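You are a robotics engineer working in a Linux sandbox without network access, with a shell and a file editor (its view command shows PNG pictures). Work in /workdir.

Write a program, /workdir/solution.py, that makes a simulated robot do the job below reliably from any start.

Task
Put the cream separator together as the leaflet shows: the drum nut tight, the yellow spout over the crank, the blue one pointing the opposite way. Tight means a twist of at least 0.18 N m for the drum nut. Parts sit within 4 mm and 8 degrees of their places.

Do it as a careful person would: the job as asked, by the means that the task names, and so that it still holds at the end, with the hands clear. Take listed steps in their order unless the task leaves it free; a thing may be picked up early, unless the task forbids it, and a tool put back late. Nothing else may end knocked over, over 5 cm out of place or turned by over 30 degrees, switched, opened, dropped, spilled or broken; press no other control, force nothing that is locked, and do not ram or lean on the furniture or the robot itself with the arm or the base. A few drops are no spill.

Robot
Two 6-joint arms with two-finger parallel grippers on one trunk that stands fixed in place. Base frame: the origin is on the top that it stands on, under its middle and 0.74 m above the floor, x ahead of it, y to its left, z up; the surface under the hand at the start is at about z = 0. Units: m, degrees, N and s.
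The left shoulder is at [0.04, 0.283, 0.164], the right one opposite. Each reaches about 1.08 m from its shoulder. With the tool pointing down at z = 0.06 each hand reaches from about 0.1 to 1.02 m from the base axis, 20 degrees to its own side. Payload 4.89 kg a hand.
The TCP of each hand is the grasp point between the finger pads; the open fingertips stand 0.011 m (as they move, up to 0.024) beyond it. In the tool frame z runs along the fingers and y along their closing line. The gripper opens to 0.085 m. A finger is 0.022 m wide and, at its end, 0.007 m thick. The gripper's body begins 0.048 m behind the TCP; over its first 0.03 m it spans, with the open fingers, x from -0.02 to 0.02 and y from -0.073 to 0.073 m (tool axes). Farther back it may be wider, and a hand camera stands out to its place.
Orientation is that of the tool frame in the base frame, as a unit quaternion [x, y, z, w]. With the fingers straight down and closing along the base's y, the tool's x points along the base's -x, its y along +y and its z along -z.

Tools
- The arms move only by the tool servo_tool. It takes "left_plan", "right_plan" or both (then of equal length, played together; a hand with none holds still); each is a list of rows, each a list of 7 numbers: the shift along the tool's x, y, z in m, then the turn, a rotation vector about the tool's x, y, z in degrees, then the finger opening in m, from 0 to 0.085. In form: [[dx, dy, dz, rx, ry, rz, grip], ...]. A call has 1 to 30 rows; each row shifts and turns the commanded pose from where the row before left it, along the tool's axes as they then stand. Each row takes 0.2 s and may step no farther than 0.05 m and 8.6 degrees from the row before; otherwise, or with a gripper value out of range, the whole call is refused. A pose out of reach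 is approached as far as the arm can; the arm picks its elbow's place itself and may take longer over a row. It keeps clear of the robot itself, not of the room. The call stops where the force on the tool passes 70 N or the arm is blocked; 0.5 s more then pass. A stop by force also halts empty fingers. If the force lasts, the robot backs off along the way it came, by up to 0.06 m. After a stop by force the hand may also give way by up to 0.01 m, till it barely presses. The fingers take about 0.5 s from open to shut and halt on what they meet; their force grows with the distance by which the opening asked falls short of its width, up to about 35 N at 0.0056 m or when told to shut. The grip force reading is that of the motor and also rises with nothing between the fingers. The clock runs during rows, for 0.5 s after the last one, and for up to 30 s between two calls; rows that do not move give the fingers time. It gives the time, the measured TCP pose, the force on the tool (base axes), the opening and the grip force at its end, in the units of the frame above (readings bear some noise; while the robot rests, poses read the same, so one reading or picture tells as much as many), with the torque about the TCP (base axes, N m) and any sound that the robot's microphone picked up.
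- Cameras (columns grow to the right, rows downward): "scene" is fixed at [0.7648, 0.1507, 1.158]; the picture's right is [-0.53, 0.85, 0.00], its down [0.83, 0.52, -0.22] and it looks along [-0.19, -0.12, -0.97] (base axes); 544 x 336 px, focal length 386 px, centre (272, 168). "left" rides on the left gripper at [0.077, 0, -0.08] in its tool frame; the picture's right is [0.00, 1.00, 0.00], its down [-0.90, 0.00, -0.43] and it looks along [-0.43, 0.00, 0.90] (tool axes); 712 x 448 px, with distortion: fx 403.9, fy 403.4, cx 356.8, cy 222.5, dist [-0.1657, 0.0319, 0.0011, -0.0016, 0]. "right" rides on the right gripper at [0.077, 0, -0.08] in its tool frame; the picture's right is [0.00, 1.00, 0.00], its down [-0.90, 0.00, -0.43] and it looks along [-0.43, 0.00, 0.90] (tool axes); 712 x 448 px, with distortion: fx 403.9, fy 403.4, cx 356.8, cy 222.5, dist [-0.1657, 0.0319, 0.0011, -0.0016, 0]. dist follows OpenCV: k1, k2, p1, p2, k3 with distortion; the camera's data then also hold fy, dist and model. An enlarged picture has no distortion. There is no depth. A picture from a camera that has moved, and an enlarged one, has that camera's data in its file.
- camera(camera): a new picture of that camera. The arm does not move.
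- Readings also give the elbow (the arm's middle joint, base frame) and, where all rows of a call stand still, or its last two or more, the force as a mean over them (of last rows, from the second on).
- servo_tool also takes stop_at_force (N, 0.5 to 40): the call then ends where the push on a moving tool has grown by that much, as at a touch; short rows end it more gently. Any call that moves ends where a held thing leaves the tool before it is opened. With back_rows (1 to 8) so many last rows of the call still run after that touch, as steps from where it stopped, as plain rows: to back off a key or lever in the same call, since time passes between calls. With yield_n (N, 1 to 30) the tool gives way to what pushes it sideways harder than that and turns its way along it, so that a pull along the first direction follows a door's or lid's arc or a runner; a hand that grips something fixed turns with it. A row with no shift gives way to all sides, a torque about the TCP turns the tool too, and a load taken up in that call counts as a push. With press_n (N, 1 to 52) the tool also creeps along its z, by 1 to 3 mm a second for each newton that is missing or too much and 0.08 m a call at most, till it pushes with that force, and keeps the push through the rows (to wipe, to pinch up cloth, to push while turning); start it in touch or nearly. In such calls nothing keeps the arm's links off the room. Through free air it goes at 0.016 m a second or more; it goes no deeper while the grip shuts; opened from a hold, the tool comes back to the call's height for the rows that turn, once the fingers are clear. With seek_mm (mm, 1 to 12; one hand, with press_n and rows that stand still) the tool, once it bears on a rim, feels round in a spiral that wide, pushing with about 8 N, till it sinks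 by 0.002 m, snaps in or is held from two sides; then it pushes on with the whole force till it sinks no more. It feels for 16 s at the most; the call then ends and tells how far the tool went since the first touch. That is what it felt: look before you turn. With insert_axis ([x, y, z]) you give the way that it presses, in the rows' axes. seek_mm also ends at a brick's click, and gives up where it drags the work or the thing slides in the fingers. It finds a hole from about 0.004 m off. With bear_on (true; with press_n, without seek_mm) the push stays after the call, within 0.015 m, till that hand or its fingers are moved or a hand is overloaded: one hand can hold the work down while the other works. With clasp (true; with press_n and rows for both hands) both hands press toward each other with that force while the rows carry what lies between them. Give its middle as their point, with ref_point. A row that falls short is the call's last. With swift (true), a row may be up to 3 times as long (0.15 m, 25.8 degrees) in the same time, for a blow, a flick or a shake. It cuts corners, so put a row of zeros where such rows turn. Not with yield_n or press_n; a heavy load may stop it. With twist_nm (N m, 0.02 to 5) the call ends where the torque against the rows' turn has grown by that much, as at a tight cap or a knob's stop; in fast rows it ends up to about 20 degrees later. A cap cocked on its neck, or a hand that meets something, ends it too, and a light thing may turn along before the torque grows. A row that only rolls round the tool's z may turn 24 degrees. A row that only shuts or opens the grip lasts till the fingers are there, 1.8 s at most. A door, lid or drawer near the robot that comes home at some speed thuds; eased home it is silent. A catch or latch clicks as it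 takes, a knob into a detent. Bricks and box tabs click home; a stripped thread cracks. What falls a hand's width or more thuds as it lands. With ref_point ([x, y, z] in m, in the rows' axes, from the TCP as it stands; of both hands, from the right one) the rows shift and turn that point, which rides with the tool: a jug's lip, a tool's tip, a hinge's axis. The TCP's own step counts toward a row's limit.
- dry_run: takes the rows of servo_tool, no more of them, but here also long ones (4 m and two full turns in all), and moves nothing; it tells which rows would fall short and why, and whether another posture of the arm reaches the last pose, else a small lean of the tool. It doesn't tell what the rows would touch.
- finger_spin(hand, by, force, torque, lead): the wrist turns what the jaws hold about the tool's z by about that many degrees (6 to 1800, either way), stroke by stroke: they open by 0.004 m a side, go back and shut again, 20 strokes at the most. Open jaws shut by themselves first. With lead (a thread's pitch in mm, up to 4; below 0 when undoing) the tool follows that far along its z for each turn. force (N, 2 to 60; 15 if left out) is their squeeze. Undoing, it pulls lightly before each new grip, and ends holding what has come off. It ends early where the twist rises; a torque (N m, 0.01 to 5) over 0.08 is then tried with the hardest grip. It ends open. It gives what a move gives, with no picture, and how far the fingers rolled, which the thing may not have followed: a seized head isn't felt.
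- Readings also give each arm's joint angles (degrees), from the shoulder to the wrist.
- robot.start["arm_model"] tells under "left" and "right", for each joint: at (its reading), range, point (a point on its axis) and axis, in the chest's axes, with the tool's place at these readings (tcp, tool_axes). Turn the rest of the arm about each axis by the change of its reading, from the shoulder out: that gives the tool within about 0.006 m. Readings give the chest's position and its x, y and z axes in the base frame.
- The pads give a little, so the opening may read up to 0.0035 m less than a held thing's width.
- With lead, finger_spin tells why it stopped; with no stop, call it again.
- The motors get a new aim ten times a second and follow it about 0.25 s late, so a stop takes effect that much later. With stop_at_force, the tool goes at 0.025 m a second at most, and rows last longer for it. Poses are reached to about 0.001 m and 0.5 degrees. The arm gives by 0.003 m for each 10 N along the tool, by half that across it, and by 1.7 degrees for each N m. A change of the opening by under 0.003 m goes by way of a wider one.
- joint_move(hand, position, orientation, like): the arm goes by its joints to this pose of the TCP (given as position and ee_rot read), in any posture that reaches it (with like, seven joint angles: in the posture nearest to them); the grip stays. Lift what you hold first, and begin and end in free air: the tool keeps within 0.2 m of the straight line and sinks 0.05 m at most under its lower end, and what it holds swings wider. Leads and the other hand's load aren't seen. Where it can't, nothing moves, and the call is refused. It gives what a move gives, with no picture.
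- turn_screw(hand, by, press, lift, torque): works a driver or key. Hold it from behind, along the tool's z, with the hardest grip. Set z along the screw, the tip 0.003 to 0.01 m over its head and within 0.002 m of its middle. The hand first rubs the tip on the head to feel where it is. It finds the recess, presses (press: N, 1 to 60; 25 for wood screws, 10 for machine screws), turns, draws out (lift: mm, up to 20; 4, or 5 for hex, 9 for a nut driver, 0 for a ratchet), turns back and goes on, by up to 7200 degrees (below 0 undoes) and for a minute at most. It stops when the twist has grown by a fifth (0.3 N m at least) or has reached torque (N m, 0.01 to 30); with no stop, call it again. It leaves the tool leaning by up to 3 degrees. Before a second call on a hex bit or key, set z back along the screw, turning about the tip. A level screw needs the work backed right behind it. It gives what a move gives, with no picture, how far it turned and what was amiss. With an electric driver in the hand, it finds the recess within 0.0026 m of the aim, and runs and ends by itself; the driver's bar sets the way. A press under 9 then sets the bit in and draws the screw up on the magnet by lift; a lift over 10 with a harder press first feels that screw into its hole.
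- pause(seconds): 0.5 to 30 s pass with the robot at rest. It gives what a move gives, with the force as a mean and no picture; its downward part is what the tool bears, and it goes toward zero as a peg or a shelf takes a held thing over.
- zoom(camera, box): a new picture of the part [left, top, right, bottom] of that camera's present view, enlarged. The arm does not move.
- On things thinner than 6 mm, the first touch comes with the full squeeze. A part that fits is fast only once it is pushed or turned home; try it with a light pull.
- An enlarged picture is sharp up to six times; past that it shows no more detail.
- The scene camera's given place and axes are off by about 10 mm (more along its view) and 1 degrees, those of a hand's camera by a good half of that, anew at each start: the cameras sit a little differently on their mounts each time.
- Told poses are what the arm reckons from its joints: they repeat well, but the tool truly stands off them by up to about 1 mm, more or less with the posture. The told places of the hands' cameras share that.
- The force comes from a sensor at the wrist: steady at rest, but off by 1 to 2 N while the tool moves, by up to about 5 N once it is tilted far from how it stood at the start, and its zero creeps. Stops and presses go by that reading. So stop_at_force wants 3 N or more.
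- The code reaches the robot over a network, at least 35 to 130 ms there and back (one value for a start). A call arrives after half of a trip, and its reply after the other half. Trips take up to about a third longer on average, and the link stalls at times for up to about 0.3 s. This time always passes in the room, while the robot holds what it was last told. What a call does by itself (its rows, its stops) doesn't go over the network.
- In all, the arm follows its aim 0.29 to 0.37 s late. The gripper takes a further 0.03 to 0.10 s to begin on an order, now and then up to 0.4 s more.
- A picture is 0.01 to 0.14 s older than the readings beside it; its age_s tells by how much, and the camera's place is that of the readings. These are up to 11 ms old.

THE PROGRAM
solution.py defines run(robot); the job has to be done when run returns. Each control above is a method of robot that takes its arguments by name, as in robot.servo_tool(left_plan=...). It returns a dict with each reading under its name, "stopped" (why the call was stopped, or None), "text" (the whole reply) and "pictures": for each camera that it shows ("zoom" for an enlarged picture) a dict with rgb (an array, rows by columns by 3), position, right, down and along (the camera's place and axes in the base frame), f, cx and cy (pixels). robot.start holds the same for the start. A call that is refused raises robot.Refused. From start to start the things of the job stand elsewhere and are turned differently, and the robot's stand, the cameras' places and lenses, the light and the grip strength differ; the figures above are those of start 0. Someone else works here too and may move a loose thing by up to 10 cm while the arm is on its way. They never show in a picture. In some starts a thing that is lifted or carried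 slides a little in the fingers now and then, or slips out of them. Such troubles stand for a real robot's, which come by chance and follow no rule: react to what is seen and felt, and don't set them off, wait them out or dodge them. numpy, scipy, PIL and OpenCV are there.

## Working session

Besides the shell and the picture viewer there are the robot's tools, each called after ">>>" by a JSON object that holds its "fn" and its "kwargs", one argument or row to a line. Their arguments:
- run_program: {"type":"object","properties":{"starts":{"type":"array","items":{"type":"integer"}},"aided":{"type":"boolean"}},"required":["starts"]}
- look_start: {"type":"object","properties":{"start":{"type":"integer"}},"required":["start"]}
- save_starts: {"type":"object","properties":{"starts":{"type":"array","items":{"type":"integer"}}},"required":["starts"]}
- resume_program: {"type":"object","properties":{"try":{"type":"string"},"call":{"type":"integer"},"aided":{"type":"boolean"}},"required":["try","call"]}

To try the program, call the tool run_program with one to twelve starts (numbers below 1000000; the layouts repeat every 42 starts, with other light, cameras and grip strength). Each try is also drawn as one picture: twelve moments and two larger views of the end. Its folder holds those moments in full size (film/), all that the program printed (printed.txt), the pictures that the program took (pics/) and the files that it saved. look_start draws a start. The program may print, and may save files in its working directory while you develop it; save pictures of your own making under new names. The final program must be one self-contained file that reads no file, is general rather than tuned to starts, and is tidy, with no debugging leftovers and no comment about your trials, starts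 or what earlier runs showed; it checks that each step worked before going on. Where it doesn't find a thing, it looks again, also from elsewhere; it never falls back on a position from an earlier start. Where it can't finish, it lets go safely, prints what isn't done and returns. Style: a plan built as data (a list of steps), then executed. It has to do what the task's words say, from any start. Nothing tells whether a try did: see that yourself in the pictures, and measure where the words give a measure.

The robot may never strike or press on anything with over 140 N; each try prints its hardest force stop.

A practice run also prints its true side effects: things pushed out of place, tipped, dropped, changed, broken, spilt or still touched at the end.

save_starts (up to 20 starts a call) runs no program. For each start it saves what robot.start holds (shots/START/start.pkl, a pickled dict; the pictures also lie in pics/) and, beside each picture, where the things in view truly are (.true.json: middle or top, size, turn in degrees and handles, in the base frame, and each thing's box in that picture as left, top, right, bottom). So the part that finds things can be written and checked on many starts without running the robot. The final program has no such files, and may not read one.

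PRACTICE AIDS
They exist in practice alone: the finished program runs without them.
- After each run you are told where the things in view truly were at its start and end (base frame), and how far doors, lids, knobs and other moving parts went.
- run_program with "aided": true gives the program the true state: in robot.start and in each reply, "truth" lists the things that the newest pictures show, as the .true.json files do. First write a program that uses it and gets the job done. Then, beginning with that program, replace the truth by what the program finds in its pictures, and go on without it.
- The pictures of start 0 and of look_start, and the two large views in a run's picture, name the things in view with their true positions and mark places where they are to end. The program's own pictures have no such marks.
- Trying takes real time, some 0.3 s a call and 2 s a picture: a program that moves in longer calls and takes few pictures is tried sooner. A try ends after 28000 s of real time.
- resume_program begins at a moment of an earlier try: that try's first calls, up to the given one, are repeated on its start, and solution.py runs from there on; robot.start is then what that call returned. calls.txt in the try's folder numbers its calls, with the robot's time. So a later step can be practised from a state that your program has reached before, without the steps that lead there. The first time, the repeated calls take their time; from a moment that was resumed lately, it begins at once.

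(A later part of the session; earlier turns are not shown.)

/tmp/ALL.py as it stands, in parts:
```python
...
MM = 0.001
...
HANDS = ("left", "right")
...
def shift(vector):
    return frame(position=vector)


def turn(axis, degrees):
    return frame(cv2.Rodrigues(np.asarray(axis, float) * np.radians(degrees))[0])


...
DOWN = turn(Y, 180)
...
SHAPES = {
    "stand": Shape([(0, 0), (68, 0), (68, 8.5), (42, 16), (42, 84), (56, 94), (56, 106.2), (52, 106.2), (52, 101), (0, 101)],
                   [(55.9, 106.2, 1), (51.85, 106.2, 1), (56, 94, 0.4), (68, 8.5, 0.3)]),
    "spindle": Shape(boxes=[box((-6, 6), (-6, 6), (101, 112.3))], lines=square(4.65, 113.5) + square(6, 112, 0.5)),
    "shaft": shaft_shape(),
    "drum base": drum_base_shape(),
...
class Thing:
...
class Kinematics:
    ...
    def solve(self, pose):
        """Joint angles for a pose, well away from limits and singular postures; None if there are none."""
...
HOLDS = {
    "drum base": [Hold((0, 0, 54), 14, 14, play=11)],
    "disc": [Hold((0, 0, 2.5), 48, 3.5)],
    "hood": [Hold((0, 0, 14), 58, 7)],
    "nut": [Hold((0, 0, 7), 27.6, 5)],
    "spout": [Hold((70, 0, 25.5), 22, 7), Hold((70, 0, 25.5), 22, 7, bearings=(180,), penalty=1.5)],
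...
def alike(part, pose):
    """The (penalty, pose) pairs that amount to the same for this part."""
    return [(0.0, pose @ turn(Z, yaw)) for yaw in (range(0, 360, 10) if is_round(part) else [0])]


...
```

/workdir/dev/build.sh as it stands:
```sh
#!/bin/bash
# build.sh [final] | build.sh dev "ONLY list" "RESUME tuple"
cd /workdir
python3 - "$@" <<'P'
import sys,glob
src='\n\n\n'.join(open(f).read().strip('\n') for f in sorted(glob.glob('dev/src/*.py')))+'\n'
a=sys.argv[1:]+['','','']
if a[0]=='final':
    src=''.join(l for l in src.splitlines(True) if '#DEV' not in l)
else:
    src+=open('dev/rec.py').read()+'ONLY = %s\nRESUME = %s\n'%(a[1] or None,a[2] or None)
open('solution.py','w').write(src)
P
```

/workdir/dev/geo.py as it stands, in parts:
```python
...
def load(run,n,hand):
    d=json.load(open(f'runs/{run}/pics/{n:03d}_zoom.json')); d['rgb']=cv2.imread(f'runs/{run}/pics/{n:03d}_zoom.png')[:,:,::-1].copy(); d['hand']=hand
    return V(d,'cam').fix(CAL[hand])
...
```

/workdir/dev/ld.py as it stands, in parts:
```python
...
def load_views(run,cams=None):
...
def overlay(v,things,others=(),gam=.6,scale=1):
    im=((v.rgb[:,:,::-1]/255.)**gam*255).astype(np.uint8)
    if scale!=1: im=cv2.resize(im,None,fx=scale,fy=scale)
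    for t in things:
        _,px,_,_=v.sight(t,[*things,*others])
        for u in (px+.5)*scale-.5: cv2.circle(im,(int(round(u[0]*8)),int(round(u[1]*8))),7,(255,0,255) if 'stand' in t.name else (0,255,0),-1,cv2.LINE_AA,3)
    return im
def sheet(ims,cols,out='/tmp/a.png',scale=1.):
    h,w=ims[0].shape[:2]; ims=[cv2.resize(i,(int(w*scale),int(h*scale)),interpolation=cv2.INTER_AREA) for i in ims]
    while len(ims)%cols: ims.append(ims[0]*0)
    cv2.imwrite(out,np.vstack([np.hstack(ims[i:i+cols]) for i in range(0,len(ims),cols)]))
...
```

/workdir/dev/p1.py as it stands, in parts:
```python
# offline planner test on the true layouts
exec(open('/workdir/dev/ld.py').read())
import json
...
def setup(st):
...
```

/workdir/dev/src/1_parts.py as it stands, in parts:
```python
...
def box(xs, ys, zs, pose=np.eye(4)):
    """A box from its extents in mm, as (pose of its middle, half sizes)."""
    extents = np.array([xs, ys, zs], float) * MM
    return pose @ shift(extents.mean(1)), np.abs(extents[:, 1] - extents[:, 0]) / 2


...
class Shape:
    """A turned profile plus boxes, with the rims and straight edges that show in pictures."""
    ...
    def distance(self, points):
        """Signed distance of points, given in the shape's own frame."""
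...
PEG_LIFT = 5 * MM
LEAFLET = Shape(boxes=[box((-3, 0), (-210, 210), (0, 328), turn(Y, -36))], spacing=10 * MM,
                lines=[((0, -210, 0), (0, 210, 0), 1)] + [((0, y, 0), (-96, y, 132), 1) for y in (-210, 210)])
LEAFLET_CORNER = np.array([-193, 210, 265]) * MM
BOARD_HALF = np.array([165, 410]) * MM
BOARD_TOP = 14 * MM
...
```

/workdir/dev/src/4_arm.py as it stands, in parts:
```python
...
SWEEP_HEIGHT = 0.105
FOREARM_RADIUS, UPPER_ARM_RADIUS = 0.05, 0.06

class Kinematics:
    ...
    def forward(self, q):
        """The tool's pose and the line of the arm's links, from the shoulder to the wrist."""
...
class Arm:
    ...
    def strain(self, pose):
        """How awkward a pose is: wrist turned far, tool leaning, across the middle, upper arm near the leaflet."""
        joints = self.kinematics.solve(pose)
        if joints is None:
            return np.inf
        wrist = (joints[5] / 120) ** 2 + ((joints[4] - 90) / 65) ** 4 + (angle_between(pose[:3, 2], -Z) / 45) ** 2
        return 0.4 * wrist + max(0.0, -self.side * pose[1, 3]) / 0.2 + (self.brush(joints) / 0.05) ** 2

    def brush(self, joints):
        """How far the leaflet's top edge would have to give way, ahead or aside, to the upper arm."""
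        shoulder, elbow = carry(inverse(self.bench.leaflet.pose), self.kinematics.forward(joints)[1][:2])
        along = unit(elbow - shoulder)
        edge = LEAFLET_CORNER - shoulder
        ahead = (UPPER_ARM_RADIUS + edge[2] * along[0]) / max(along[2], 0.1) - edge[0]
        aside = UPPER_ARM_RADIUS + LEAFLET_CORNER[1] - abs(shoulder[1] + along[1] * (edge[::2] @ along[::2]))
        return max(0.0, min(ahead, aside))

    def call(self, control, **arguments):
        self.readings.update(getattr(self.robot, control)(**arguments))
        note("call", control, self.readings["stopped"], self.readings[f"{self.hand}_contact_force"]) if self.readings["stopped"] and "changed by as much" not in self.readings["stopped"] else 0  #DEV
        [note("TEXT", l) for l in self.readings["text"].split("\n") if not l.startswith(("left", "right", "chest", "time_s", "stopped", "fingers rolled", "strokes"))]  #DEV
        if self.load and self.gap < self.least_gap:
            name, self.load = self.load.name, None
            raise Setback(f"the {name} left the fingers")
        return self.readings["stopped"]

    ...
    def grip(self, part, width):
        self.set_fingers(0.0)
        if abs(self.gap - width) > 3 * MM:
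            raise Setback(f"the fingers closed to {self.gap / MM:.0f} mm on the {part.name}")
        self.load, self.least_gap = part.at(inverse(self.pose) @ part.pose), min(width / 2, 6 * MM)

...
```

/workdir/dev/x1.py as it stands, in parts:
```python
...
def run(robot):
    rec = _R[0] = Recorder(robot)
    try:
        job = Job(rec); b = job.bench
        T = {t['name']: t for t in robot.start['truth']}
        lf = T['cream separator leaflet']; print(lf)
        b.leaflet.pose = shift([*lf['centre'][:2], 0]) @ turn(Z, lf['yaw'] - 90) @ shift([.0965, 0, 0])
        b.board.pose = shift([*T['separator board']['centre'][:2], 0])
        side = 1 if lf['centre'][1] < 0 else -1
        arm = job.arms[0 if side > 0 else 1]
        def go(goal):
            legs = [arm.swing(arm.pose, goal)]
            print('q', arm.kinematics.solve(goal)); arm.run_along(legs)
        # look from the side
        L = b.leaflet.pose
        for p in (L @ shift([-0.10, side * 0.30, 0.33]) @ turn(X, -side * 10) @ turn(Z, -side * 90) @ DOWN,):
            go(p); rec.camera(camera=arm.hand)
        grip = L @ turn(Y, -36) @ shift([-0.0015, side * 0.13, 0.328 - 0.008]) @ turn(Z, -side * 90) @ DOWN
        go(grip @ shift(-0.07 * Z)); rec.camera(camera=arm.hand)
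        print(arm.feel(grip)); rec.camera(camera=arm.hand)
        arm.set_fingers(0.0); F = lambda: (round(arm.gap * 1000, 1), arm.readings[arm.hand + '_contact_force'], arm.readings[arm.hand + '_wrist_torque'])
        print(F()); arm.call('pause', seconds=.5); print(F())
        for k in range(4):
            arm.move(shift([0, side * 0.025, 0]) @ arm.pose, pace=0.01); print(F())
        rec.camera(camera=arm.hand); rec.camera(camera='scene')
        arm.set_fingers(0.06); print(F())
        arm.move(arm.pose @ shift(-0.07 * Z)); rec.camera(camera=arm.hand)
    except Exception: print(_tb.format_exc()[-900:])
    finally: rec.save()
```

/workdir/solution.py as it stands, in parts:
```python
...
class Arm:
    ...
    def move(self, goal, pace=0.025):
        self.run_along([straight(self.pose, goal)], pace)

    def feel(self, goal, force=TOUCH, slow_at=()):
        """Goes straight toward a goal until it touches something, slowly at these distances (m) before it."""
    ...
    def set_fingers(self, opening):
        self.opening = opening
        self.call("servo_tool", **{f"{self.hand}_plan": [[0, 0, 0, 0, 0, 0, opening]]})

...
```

>>> {"fn": "run_program", "kwargs": {
  "starts": [16,3],
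  "aided": true
}}

```text
start 16: the program ran to its end; ended at 25 s after 17 calls; force stops 0; side effects: none; picture: runs/011_start16/film.png
truly, at the start (base frame, m): separator stand middle [0.538, -0.079, 0.071], turned 89.0 degrees; drum base middle [0.551, 0.104, 0.055], turned 174.0 degrees; cone disc middle [0.654, 0.054, 0.028], turned 89.0 degrees; cone disc middle [0.655, 0.134, 0.028], turned 89.0 degrees; cone disc middle [0.656, 0.214, 0.028], turned 89.0 degrees; cone disc middle [0.657, 0.294, 0.028], turned 89.0 degrees; drum hood middle [0.466, 0.126, 0.036], turned 82.0 degrees; skim milk spout middle [0.476, -0.284, 0.033], turned -91.0 degrees; cream spout middle [0.581, -0.507, 0.033], turned -77.0 degrees; float chamber middle [0.694, -0.222, 0.042], turned 84.0 degrees; milk float middle [0.591, -0.315, 0.028], turned 127.0 degrees; separator milk bowl middle [0.476, 0.279, 0.046], turned -163.0 degrees; separator crank middle [0.684, -0.083, 0.023], turned 89.0 degrees; drum nut middle [0.737, -0.413, 0.021], turned 90.0 degrees; separator board middle [0.578, -0.08, 0.019], turned 89.0 degrees; cream separator leaflet middle [0.234, -0.16, 0.133], turned 89.0 degrees
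truly, at the end (base frame, m): separator stand middle [0.538, -0.079, 0.071], turned 89.0 degrees; drum base middle [0.551, 0.104, 0.055], turned 174.0 degrees; cone disc middle [0.654, 0.054, 0.028], turned 89.0 degrees; cone disc middle [0.655, 0.134, 0.028], turned 89.0 degrees; cone disc middle [0.656, 0.214, 0.028], turned 89.0 degrees; cone disc middle [0.657, 0.294, 0.028], turned 89.0 degrees; drum hood middle [0.466, 0.126, 0.036], turned 82.0 degrees; skim milk spout middle [0.476, -0.284, 0.033], turned -91.0 degrees; cream spout middle [0.581, -0.507, 0.033], turned -77.0 degrees; float chamber middle [0.694, -0.222, 0.042], turned 84.0 degrees; milk float middle [0.591, -0.315, 0.028], turned 127.0 degrees; separator milk bowl middle [0.476, 0.279, 0.046], turned -163.0 degrees; separator crank middle [0.684, -0.083, 0.023], turned 89.0 degrees; drum nut middle [0.737, -0.413, 0.021], turned 90.0 degrees; cream separator leaflet middle [0.234, -0.16, 0.133], turned 89.0 degrees; separator board middle [0.578, -0.08, 0.019], turned 89.0 degrees
{'name': 'cream separator leaflet', 'centre': [0.234, -0.16, 0.133], 'size': [0.42, 0.193, 0.265], 'yaw': 89.0, 'tilt': 0, 'foot_top_z': [0.0, 0.265]}
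q [ 26.55 -32.07 116.71  89.    80.99 -64.1 ]
q [ 85.56  -6.3  108.51 106.15 125.81  -6.71]
None
(0.0, [0.4, 0.4, -0.8], [-0.09, -0.03, -0.05])
(0.0, [0.4, 0.2, -0.4], [-0.07, 0.0, -0.05])
(0.0, [0.7, 0.1, -1.1], [-0.04, -0.02, -0.04])
(0.0, [0.6, 0.8, -0.4], [-0.14, 0.01, -0.11])
(0.0, [0.6, 0.4, -1.4], [-0.08, -0.09, -0.06])
(0.0, [0.0, -0.1, -0.5], [-0.04, -0.06, -0.02])
(60.0, [0.0, -0.3, -0.8], [0.0, -0.11, -0.01])
REAL 44 s, in calls 44 s

start 3: the program ran to its end; ended at 25 s after 17 calls; force stops 0; side effects: none; picture: runs/011_start3/film.png
truly, at the start (base frame, m): separator stand middle [0.537, 0.052, 0.071], turned 89.0 degrees; drum base middle [0.555, 0.182, 0.055], turned 102.0 degrees; cone disc middle [0.653, 0.184, 0.028], turned 89.0 degrees; cone disc middle [0.654, 0.264, 0.028], turned 89.0 degrees; cone disc middle [0.655, 0.344, 0.028], turned 89.0 degrees; cone disc middle [0.656, 0.424, 0.028], turned 89.0 degrees; drum hood middle [0.737, 0.336, 0.036], turned -68.0 degrees; skim milk spout middle [0.475, -0.154, 0.033], turned -91.0 degrees; cream spout middle [0.574, -0.251, 0.033], turned 89.0 degrees; float chamber middle [0.717, -0.1, 0.042], turned -14.0 degrees; milk float middle [0.732, -0.355, 0.028], turned 66.0 degrees; separator milk bowl middle [0.481, 0.475, 0.043], turned 119.0 degrees; separator crank middle [0.683, 0.048, 0.023], turned 89.0 degrees; drum nut middle [0.763, 0.008, 0.007], turned -22.0 degrees; cream separator leaflet middle [0.244, 0.084, 0.133], turned 102.0 degrees; separator board middle [0.577, 0.05, 0.019], turned 89.0 degrees
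truly, at the end (base frame, m): separator stand middle [0.537, 0.052, 0.071], turned 89.0 degrees; drum base middle [0.555, 0.182, 0.055], turned 102.0 degrees; cone disc middle [0.653, 0.184, 0.028], turned 89.0 degrees; cone disc middle [0.654, 0.264, 0.028], turned 89.0 degrees; cone disc middle [0.655, 0.344, 0.028], turned 89.0 degrees; cone disc middle [0.656, 0.424, 0.028], turned 89.0 degrees; drum hood middle [0.737, 0.336, 0.036], turned -68.0 degrees; skim milk spout middle [0.475, -0.154, 0.033], turned -91.0 degrees; cream spout middle [0.574, -0.251, 0.033], turned 89.0 degrees; float chamber middle [0.717, -0.1, 0.042], turned -14.0 degrees; milk float middle [0.732, -0.355, 0.028], turned 66.0 degrees; separator milk bowl middle [0.481, 0.475, 0.043], turned 119.0 degrees; separator crank middle [0.683, 0.048, 0.023], turned 89.0 degrees; drum nut middle [0.763, 0.008, 0.007], turned -22.0 degrees; cream separator leaflet middle [0.244, 0.084, 0.133], turned 102.0 degrees; separator board middle [0.577, 0.05, 0.019], turned 89.0 degrees
{'name': 'cream separator leaflet', 'centre': [0.244, 0.084, 0.133], 'size': [0.42, 0.193, 0.265], 'yaw': 102.0, 'tilt': 0, 'foot_top_z': [0.0, 0.265]}
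q [  7.58 -30.89 114.9   83.22  80.03 -94.49]
q [ 76.15 -25.94 125.63 117.27 121.94 -30.91]
None
(0.0, [4.2, 0.0, 0.3], [0.05, 0.52, 0.02])
(0.0, [4.2, -0.1, -0.1], [0.07, 0.49, 0.04])
(0.0, [4.4, 1.1, -0.3], [-0.05, 0.52, -0.07])
(0.0, [3.7, 1.1, -1.1], [-0.06, 0.37, -0.07])
(0.0, [4.4, 1.4, -0.8], [-0.09, 0.48, -0.09])
(0.0, [4.1, 1.6, -0.2], [-0.11, 0.5, -0.08])
(60.3, [4.5, 1.5, 0.2], [-0.1, 0.57, -0.08])
REAL 42 s, in calls 42 s
```

```bash
cd /workdir; ls runs/011_start16/pics; python3 - <<'E'
import cv2,glob,numpy as np
f=sorted(glob.glob('/workdir/runs/011_start16/pics/*.png'))
print(f)
ims=[cv2.resize(cv2.imread(x),(712,448)) for x in f[-6:]]
cv2.imwrite('/tmp/a.png',np.vstack([np.hstack(ims[i:i+2]) for i in range(0,6,2)]))
E
```

```text
000_left.json
000_left.png
000_right.json
000_right.png
000_scene.json
000_scene.png
002_left.json
002_left.png
005_left.json
005_left.png
007_left.json
007_left.png
016_left.json
016_left.png
017_scene.json
017_scene.png
020_left.json
020_left.png
['/workdir/runs/011_start16/pics/000_left.png', '/workdir/runs/011_start16/pics/000_right.png', '/workdir/runs/011_start16/pics/000_scene.png', '/workdir/runs/011_start16/pics/002_left.png', '/workdir/runs/011_start16/pics/005_left.png', '/workdir/runs/011_start16/pics/007_left.png', '/workdir/runs/011_start16/pics/016_left.png', '/workdir/runs/011_start16/pics/017_scene.png', '/workdir/runs/011_start16/pics/020_left.png']
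```

View /tmp/a.png

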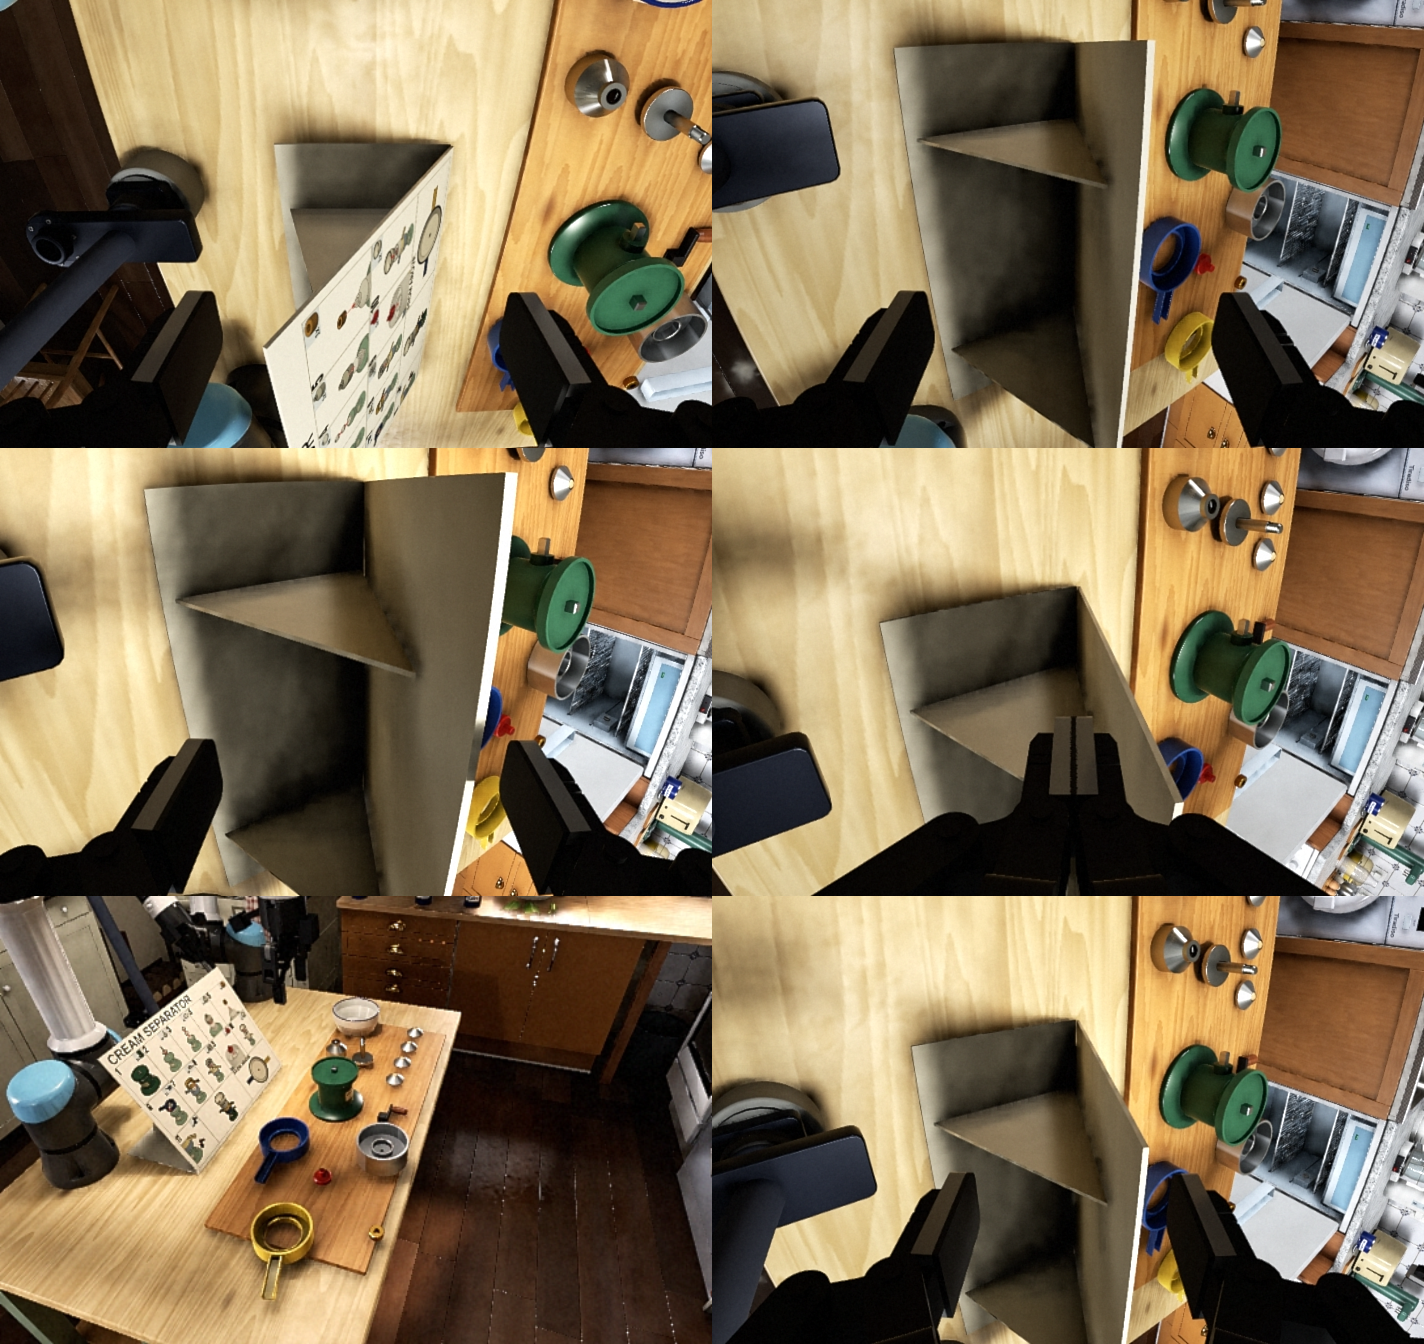

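```bash
cd /workdir; cat runs/011_start16/pics/005_left.json; python3 - <<'E'
import json,numpy as np,cv2
def ray(n,uv):
    d=json.load(open(f'/workdir/runs/011_start16/pics/{n}_left.json'))
    K=np.array([[d['f'],0,d['cx']-.5],[0,d['fy'],d['cy']-.5],[0,0,1]])
    p=cv2.undistortPoints(np.array([[uv]],float),K,np.array(d['dist']))[0,0]
    v=np.array(d['right'])*p[0]+np.array(d['down'])*p[1]+np.array(d['along'])
    return np.array(d['position']),v/np.linalg.norm(v)
def tri(o):
    A=0;b=0
    R=[ray(*x) for x in o]
    for p,v in R: M=np.eye(3)-np.outer(v,v);A=A+M;b=b+M@p
    x=np.linalg.solve(A,b); return (x*1000).round(1),[round(np.linalg.norm(np.cross(x-p,v))*1000,1) for p,v in R]
print('top front',tri([('002',(268,347)),('005',(1148-712,41)),('007',(518,472-448)),('016',(1184-712,803-448)),('020',(1148-712,1147-896))]))
print('top back',tri([('002',(263,345)),('005',(1140-712,41)),('007',(504,473-448)),('016',(1176-712,804-448)),('020',(1142-712,1147-896))]))
print('foot back',tri([('002',(275,145)),('005',(894-712,47)),('007',(145,489-448)),('016',(880-712,622-448)),('020',(912-712,1046-896))]))
print('foot front',tri([('002',(450,146)),('005',(1077-712,42)),('007',(363,481-448)),('016',(1078-712,587-448)),('020',(1077-712,1020-896))]))
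print('prop top',tri([('005',(1108-712,186)),('007',(414,676-448)),('020',(1106-712,1202-896))]))
print('prop back',tri([('002',(291,209)),('005',(920-712,141)),('007',(178,600-448)),('020',(936-712,1124-896))]))
E
```

```text
{"position": [0.0646, 0.0515, 0.381], "right": [0.8166, -0.0181, 0.5769], "down": [-0.2594, -0.9044, 0.3388], "along": [0.5157, -0.4263, -0.7432], "f": 403.9, "cx": 356.8, "cy": 222.5, "fy": 403.4, "dist": [-0.1657, 0.0319, 0.0011, -0.0016, 0], "model": "radial", "age_s": 0.028}top front (array([187.7,  51.2, 263.5]), [np.float64(2.0), np.float64(1.6), np.float64(0.9), np.float64(1.2), np.float64(1.1)])
top back (array([185. ,  51.1, 261.9]), [np.float64(1.8), np.float64(1.6), np.float64(0.5), np.float64(1.3), np.float64(1.1)])
foot back (array([149. ,  51.8,   2.7]), [np.float64(0.6), np.float64(0.4), np.float64(0.3), np.float64(0.8), np.float64(0.5)])
foot front (array([335.5,  48.7,   9.8]), [np.float64(1.9), np.float64(2.4), np.float64(2.1), np.float64(0.2), np.float64(1.1)])
prop top (array([217.7, -35.2, 202.6]), [np.float64(1.0), np.float64(0.9), np.float64(0.3)])
prop back (array([159. , -32.1,   4. ]), [np.float64(1.9), np.float64(1.6), np.float64(0.5), np.float64(0.9)])
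```

```bash
cd /workdir; python3 - <<'E'
import re
p='dev/src/1_parts.py'; s=open(p).read()
old=s[s.index("LEAFLET = Shape("):s.index("BOARD_HALF =")]
new='''LEAFLET = Shape(boxes=[box((-3, 0), (-210, 210), (0, 304), turn(Y, -30)), box((-193, 0), (-210, 210), (0, 3))],
                lines=[((0, -210, 0), (0, 210, 0), 1)] + [((0, y, 0), (-76, y, 132), 1) for y in (-210, 210)], spacing=10 * MM)
'''
open(p,'w').write(s.replace(old,new))
p='dev/src/4_arm.py'; s=open(p).read()
old=s[s.index("    def brush(self"):s.index("    def call(self")]
new='''    def brush(self, joints):
        """How far the upper arm reaches into the leaflet."""
        shoulder, elbow = self.kinematics.forward(joints)[1][:2]
        return UPPER_ARM_RADIUS - self.bench.leaflet.distance(np.linspace(shoulder, (shoulder + elbow) / 2, 12)).min()

'''
s=s.replace(old,new).replace("FOREARM_RADIUS, UPPER_ARM_RADIUS = 0.05, 0.06","FOREARM_RADIUS, UPPER_ARM_RADIUS = 0.05, 0.057")
s=s.replace("+ (self.brush(joints) / 0.05) ** 2","+ (np.inf if self.brush(joints) > 0 else 0)")
open(p,'w').write(s)
E
cat > dev/p2.py <<'E'
exec(open('/workdir/dev/p1.py').read().split("if __name__")[0])
for st in range(20):
    job=setup(st); o=''
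    for nm,p in job.parts.items():
        if p.pose is None: o+=' %s?'%nm; continue
        if nm=='crank': continue
        arm=job.arms[int(p.pose[1,3]<0)]
        res=[]
        for lean in (0,20,40):
            best=9
            for _,pose in alike(p,p.pose):
                for sg in (1,-1):
                    t=pose@HOLDS[p.kind][0].grip(0,sg*lean,0); q=arm.kinematics.solve(t)
                    if q is not None: best=min(best,arm.brush(q))
            res.append(round(best*1000))
        if res[0]>0: o+=' %s%s'%(nm.split()[0] if p.kind!='disc' else nm,res)
    b=lambda a,P:round(a.brush(a.kinematics.solve(P))*1000)
    print(st,'leaf',job.bench.leaflet.pose[:2,3],'park',[b(a,shift([0.45,0.52*a.side,0.40])@DOWN) for a in job.arms],'far',[b(a,shift([0.62,0.25*a.side,0.39])@DOWN) for a in job.arms],o)
E
python3 dev/p2.py
```

```text
0 leaf [ 0.31 -0.12] park [-171, -4] far [-169, -46]  nut[21, 7, 4] float[25, 13, 11]
1 leaf [ 0.31 -0.14] park [-167, 16] far [-169, -29]  nut[23, 6, 2] chamber[2, -15, -19] float[41, 26, 22]
2 leaf [ 0.31 -0.1 ] park [-136, 4] far [-137, -40]  nut[24, 10, 9] float[3, -13, -15]
3 leaf [0.34 0.1 ] park [26, -138] far [-15, -159]  disc 1[15, -2, -8] disc 2[25, 10, 4] disc 3[36, 23, 19] disc 4[36, 28, 21] hood[45, 37, 30] nut[46, 23, 19] bowl[16, 8, -8]
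4 leaf [ 0.35 -0.05] park [-93, -29] far [-114, -67] 
5 leaf [0.29 0.05] park [7, -70] far [0, -85]  drum[1, -7, -18] disc 1[13, 4, 3] disc 2[14, 10, 5] disc 3[11, 5, -1] disc 4[6, 0, -7] hood[20, 13, 8]
6 leaf [0.29 0.  ] park [-26, -26] far [-38, -38] 
7 leaf [ 0.31 -0.14] park [-167, 22] far [-171, -23]  nut[23, 6, 3] float[46, 35, 29]
8 leaf [ 0.28 -0.1 ] park [-138, 32] far [-133, -12]  nut[54, 51, 40] yellow[16, 0, -7] chamber[11, -6, -10] float[38, 15, 2]
9 leaf [ 0.34 -0.1 ] park [-130, 1] far [-143, -44]  nut[54, 48, 27] float[52, 40, 16]
10 leaf [ 0.34 -0.04] park [-90, -31] far [-105, -71] 
11 leaf [ 0.31 -0.03] park [-61, -6] far [-73, -34] 
12 leaf [0.34 0.  ] park [-51, -51] far [-78, -78] 
13 leaf [ 0.35 -0.12] park [-170, -39] far [-177, -83]  float[43, 24, 9]
14 leaf [ 0.33 -0.06] park [-93, 1] far [-117, -24]  chamber[15, 3, 2] float[9, 1, -7]
15 leaf [ 0.34 -0.05] park [-89, -11] far [-113, -39]  float[6, 0, -7]
16 leaf [ 0.33 -0.16] park [-191, 0] far [-197, -45]  nut[40, 27, 26] yellow[37, 23, 19]
17 leaf [ 0.34 -0.02] park [-74, -41] far [-105, -60] 
18 leaf [ 0.37 -0.06] park [-115, -35] far [-137, -76]  nut[3, -14, -14]
19 leaf [ 0.29 -0.12] park [-158, 19] far [-155, -24]  nut[54, 50, 48]
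```

```bash
cd /workdir; python3 - <<'E'
p='dev/x1.py'; s=open(p).read()
a=s.index("        for p in (L @"); b=s.index("    except Exception")
s=s[:a]+'''        grip = L @ turn(Y, -30) @ shift([-0.0015, side * 0.05, 0.304 - 0.005]) @ turn(Z, -side * 90) @ DOWN
        go(shift([0.1,0,0.08]) @ grip @ shift(-0.07 * Z))
        go(grip @ shift(-0.07 * Z)); rec.camera(camera=arm.hand)
        F = lambda: (round(arm.gap * 1000, 1), arm.readings[arm.hand + '_contact_force'], arm.readings[arm.hand + '_wrist_torque'])
        print(arm.feel(grip), F())
        arm.set_fingers(0.0)
        print(F()); rec.camera(camera=arm.hand)
        for k in range(4):
            arm.move(shift([0, side * 0.03, 0]) @ arm.pose, pace=0.01); print(F())
        rec.camera(camera=arm.hand)
        arm.move(shift([0, 0, 0.01]) @ arm.pose, pace=0.005); print('lift',F())
        arm.move(shift([0, 0, 0.01]) @ arm.pose, pace=0.005); print('lift',F())
        rec.camera(camera=arm.hand)
        arm.move(shift([0, 0, -0.02]) @ arm.pose, pace=0.005); print(F())
        arm.set_fingers(0.06); print(F())
        arm.move(arm.pose @ shift(-0.07 * Z)); rec.camera(camera=arm.hand); rec.camera(camera='scene')
'''+s[b:]
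open(p,'w').write(s)
E
dev/build.sh dev; cat dev/x1.py >> solution.py
```

```text
(no output)
```

>>> {"fn": "run_program", "kwargs": {
  "starts": [16,3],
  "aided": true
}}

```text
start 16: the program ran to its end; ended at 31 s after 19 calls; force stops 0; side effects: none; picture: runs/012_start16/film.png
truly, at the start (base frame, m): separator stand middle [0.538, -0.079, 0.071], turned 89.0 degrees; drum base middle [0.551, 0.104, 0.055], turned 174.0 degrees; cone disc middle [0.654, 0.054, 0.028], turned 89.0 degrees; cone disc middle [0.655, 0.134, 0.028], turned 89.0 degrees; cone disc middle [0.656, 0.214, 0.028], turned 89.0 degrees; cone disc middle [0.657, 0.294, 0.028], turned 89.0 degrees; drum hood middle [0.466, 0.126, 0.036], turned 82.0 degrees; skim milk spout middle [0.476, -0.284, 0.033], turned -91.0 degrees; cream spout middle [0.581, -0.507, 0.033], turned -77.0 degrees; float chamber middle [0.694, -0.222, 0.042], turned 84.0 degrees; milk float middle [0.591, -0.315, 0.028], turned 127.0 degrees; separator milk bowl middle [0.476, 0.279, 0.046], turned -163.0 degrees; separator crank middle [0.684, -0.083, 0.023], turned 89.0 degrees; drum nut middle [0.737, -0.413, 0.021], turned 90.0 degrees; separator board middle [0.578, -0.08, 0.019], turned 89.0 degrees; cream separator leaflet middle [0.234, -0.16, 0.133], turned 89.0 degrees
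truly, at the end (base frame, m): separator stand middle [0.538, -0.079, 0.071], turned 89.0 degrees; drum base middle [0.551, 0.104, 0.055], turned 174.0 degrees; cone disc middle [0.654, 0.054, 0.028], turned 89.0 degrees; cone disc middle [0.655, 0.134, 0.028], turned 89.0 degrees; cone disc middle [0.656, 0.214, 0.028], turned 89.0 degrees; cone disc middle [0.657, 0.294, 0.028], turned 89.0 degrees; drum hood middle [0.466, 0.126, 0.036], turned 82.0 degrees; skim milk spout middle [0.476, -0.284, 0.033], turned -91.0 degrees; cream spout middle [0.581, -0.507, 0.033], turned -77.0 degrees; float chamber middle [0.694, -0.222, 0.042], turned 84.0 degrees; milk float middle [0.591, -0.315, 0.028], turned 127.0 degrees; separator milk bowl middle [0.476, 0.279, 0.046], turned -163.0 degrees; separator crank middle [0.684, -0.083, 0.023], turned 89.0 degrees; drum nut middle [0.737, -0.413, 0.021], turned 90.0 degrees; cream separator leaflet middle [0.231, -0.04, 0.133], turned 89.0 degrees; separator board middle [0.578, -0.08, 0.019], turned 89.0 degrees
{'name': 'cream separator leaflet', 'centre': [0.234, -0.16, 0.133], 'size': [0.42, 0.193, 0.265], 'yaw': 89.0, 'tilt': 0, 'foot_top_z': [0.0, 0.265]}
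q [ 68.36   3.18  87.06 102.77 117.48 -25.71]
q [ 79.13   3.46  97.08 107.31 119.29 -13.65]
None (85.0, [0.1, 1.0, 0.0], [-0.15, 0.0, -0.09])
(2.8, [0.2, 1.2, 0.9], [-0.29, 0.0, -0.03])
(2.8, [0.0, -1.6, 3.0], [-0.09, 0.07, -0.1])
(2.8, [0.1, -2.2, 1.9], [-0.16, -0.13, -0.14])
(2.8, [0.2, -1.2, 1.4], [-0.37, -0.13, -0.33])
(2.8, [-0.4, 0.4, -0.8], [-0.18, -0.07, -0.21])
lift (2.8, [0.0, 0.2, -3.5], [0.08, 0.09, -0.06])
lift (2.8, [0.2, 0.5, -3.3], [0.02, 0.13, -0.09])
(2.8, [-0.4, 1.6, -0.1], [-0.22, 0.07, -0.2])
(60.4, [0.0, 1.1, -0.3], [-0.16, -0.03, -0.1])
REAL 55 s, in calls 55 s

start 3: the program ran to its end; ended at 32 s after 19 calls; force stops 0; side effects: none; picture: runs/012_start3/film.png
truly, at the start (base frame, m): separator stand middle [0.537, 0.052, 0.071], turned 89.0 degrees; drum base middle [0.555, 0.182, 0.055], turned 102.0 degrees; cone disc middle [0.653, 0.184, 0.028], turned 89.0 degrees; cone disc middle [0.654, 0.264, 0.028], turned 89.0 degrees; cone disc middle [0.655, 0.344, 0.028], turned 89.0 degrees; cone disc middle [0.656, 0.424, 0.028], turned 89.0 degrees; drum hood middle [0.737, 0.336, 0.036], turned -68.0 degrees; skim milk spout middle [0.475, -0.154, 0.033], turned -91.0 degrees; cream spout middle [0.574, -0.251, 0.033], turned 89.0 degrees; float chamber middle [0.717, -0.1, 0.042], turned -14.0 degrees; milk float middle [0.732, -0.355, 0.028], turned 66.0 degrees; separator milk bowl middle [0.481, 0.475, 0.043], turned 119.0 degrees; separator crank middle [0.683, 0.048, 0.023], turned 89.0 degrees; drum nut middle [0.763, 0.008, 0.007], turned -22.0 degrees; cream separator leaflet middle [0.244, 0.084, 0.133], turned 102.0 degrees; separator board middle [0.577, 0.05, 0.019], turned 89.0 degrees
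truly, at the end (base frame, m): separator stand middle [0.537, 0.052, 0.071], turned 89.0 degrees; drum base middle [0.555, 0.182, 0.055], turned 102.0 degrees; cone disc middle [0.653, 0.184, 0.028], turned 89.0 degrees; cone disc middle [0.654, 0.264, 0.028], turned 89.0 degrees; cone disc middle [0.655, 0.344, 0.028], turned 89.0 degrees; cone disc middle [0.656, 0.424, 0.028], turned 89.0 degrees; drum hood middle [0.737, 0.336, 0.036], turned -68.0 degrees; skim milk spout middle [0.475, -0.154, 0.033], turned -91.0 degrees; cream spout middle [0.574, -0.251, 0.033], turned 89.0 degrees; float chamber middle [0.717, -0.1, 0.042], turned -14.0 degrees; milk float middle [0.732, -0.355, 0.028], turned 66.0 degrees; separator milk bowl middle [0.481, 0.475, 0.043], turned 119.0 degrees; separator crank middle [0.683, 0.048, 0.023], turned 89.0 degrees; drum nut middle [0.763, 0.008, 0.007], turned -22.0 degrees; cream separator leaflet middle [0.245, -0.036, 0.133], turned 102.0 degrees; separator board middle [0.577, 0.05, 0.019], turned 89.0 degrees
{'name': 'cream separator leaflet', 'centre': [0.244, 0.084, 0.133], 'size': [0.42, 0.193, 0.265], 'yaw': 102.0, 'tilt': 0, 'foot_top_z': [0.0, 0.265]}
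q [ 59.28 -11.71 102.92 112.6  111.55 -46.84]
q [ 72.59 -12.42 113.89 117.3  115.82 -33.06]
None (85.0, [2.6, 0.2, 0.0], [0.03, 0.35, 0.01])
(2.8, [4.2, -0.5, 2.2], [0.11, 0.42, 0.08])
(2.8, [3.0, 3.5, 2.5], [-0.04, 0.34, 0.01])
(2.8, [3.8, 2.9, 2.3], [0.21, 0.4, 0.25])
(2.8, [3.8, 3.6, 3.0], [-0.06, 0.37, 0.02])
(2.8, [3.2, 2.8, 4.5], [0.02, 0.41, 0.06])
lift (2.8, [3.7, 1.1, -0.3], [-0.23, 0.59, -0.06])
lift (2.8, [3.0, -0.1, -3.2], [-0.12, 0.49, 0.0])
(2.8, [5.5, -0.1, 8.2], [-0.18, 0.4, -0.02])
(60.1, [2.8, 1.1, -0.5], [-0.08, 0.32, -0.04])
REAL 58 s, in calls 57 s
```

```bash
cd /workdir; cat > dev/v2.py <<'E'
# v2.py run call... : overlay of the program's belief on its pictures
exec(open('/workdir/dev/ld.py').read())
run=sys.argv[1]; calls=[int(x) for x in sys.argv[2:]]
V,cams,T,L=load_views(run); S=pickle.load(open(f'/workdir/runs/{run}/states.pkl','rb')); ims=[]
for v in V:
    if v.call in calls:
        nxt=[k for k in S if isinstance(k,int) and k>v.call]; s=S[v.call]
        m,o,l=s['arms'][HANDS.index(v.hand)]; v.camera.mount=m
        th=[Thing(n,SHAPES[k],p) for n,k,p in s['tower']+s['loose'] if p is not None]
        if l: th.append(Thing(l[0],SHAPES[l[1]],v.tool@l[2]))
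        ims.append(overlay(v,th))
sheet(ims,2)
E
python3 dev/v2.py 010_start4 143 147 151 136; python3 - <<'E'
import pickle
L=pickle.load(open('/workdir/runs/010_start4/log.pkl','rb'))
for i in range(140,len(L)):
    n,k,r=L[i]
    if 'right_position' in r: print(i,n,r['right_position'],r['right_contact_force'],r['right_wrist_torque'],r['right_finger_gap'],(r['stopped'] or '')[:60])
E
```

```text
140 servo_tool [0.6212, -0.1254, 0.2034] [3.3, 1.1, -6.3] [0.8, 0.32, 0.46] 0.0184 
141 servo_tool [0.6648, -0.0763, 0.1088] [4.0, 1.0, -6.3] [0.84, 0.21, 0.57] 0.0184 
142 servo_tool [0.6141, -0.0553, 0.1101] [3.5, 1.4, -7.0] [0.93, 0.25, 0.49] 0.0184 
144 servo_tool [0.6115, -0.0545, 0.1099] [3.8, 0.9, -6.9] [0.94, 0.22, 0.52] 0.0184 
145 servo_tool [0.5918, -0.0468, 0.1105] [4.5, 0.7, -6.2] [0.95, 0.23, 0.6] 0.0184 stopped in row 8 (right hand): the force on the tool changed
146 servo_tool [0.6116, -0.0541, 0.1107] [3.6, 1.5, -6.7] [0.9, 0.21, 0.51] 0.0184 
148 servo_tool [0.6116, -0.054, 0.1108] [3.4, 1.3, -6.6] [0.88, 0.22, 0.48] 0.0184 
149 servo_tool [0.5771, -0.0399, 0.111] [4.7, 1.5, -5.6] [0.92, 0.24, 0.61] 0.0184 stopped in row 13 (right hand): the force on the tool change
150 servo_tool [0.6103, -0.0541, 0.1111] [3.8, 1.7, -6.6] [0.87, 0.21, 0.54] 0.0184 
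152 servo_tool [0.6108, -0.0546, 0.1109] [4.3, 1.7, -6.6] [0.88, 0.19, 0.62] 0.0184 
153 servo_tool [0.5767, -0.0402, 0.1101] [4.9, 0.6, -6.6] [0.96, 0.18, 0.54] 0.0184 stopped in row 14 (right hand): the force on the tool change
154 servo_tool [0.6101, -0.0538, 0.1102] [3.9, 1.5, -6.7] [0.91, 0.16, 0.56] 0.0184 
```

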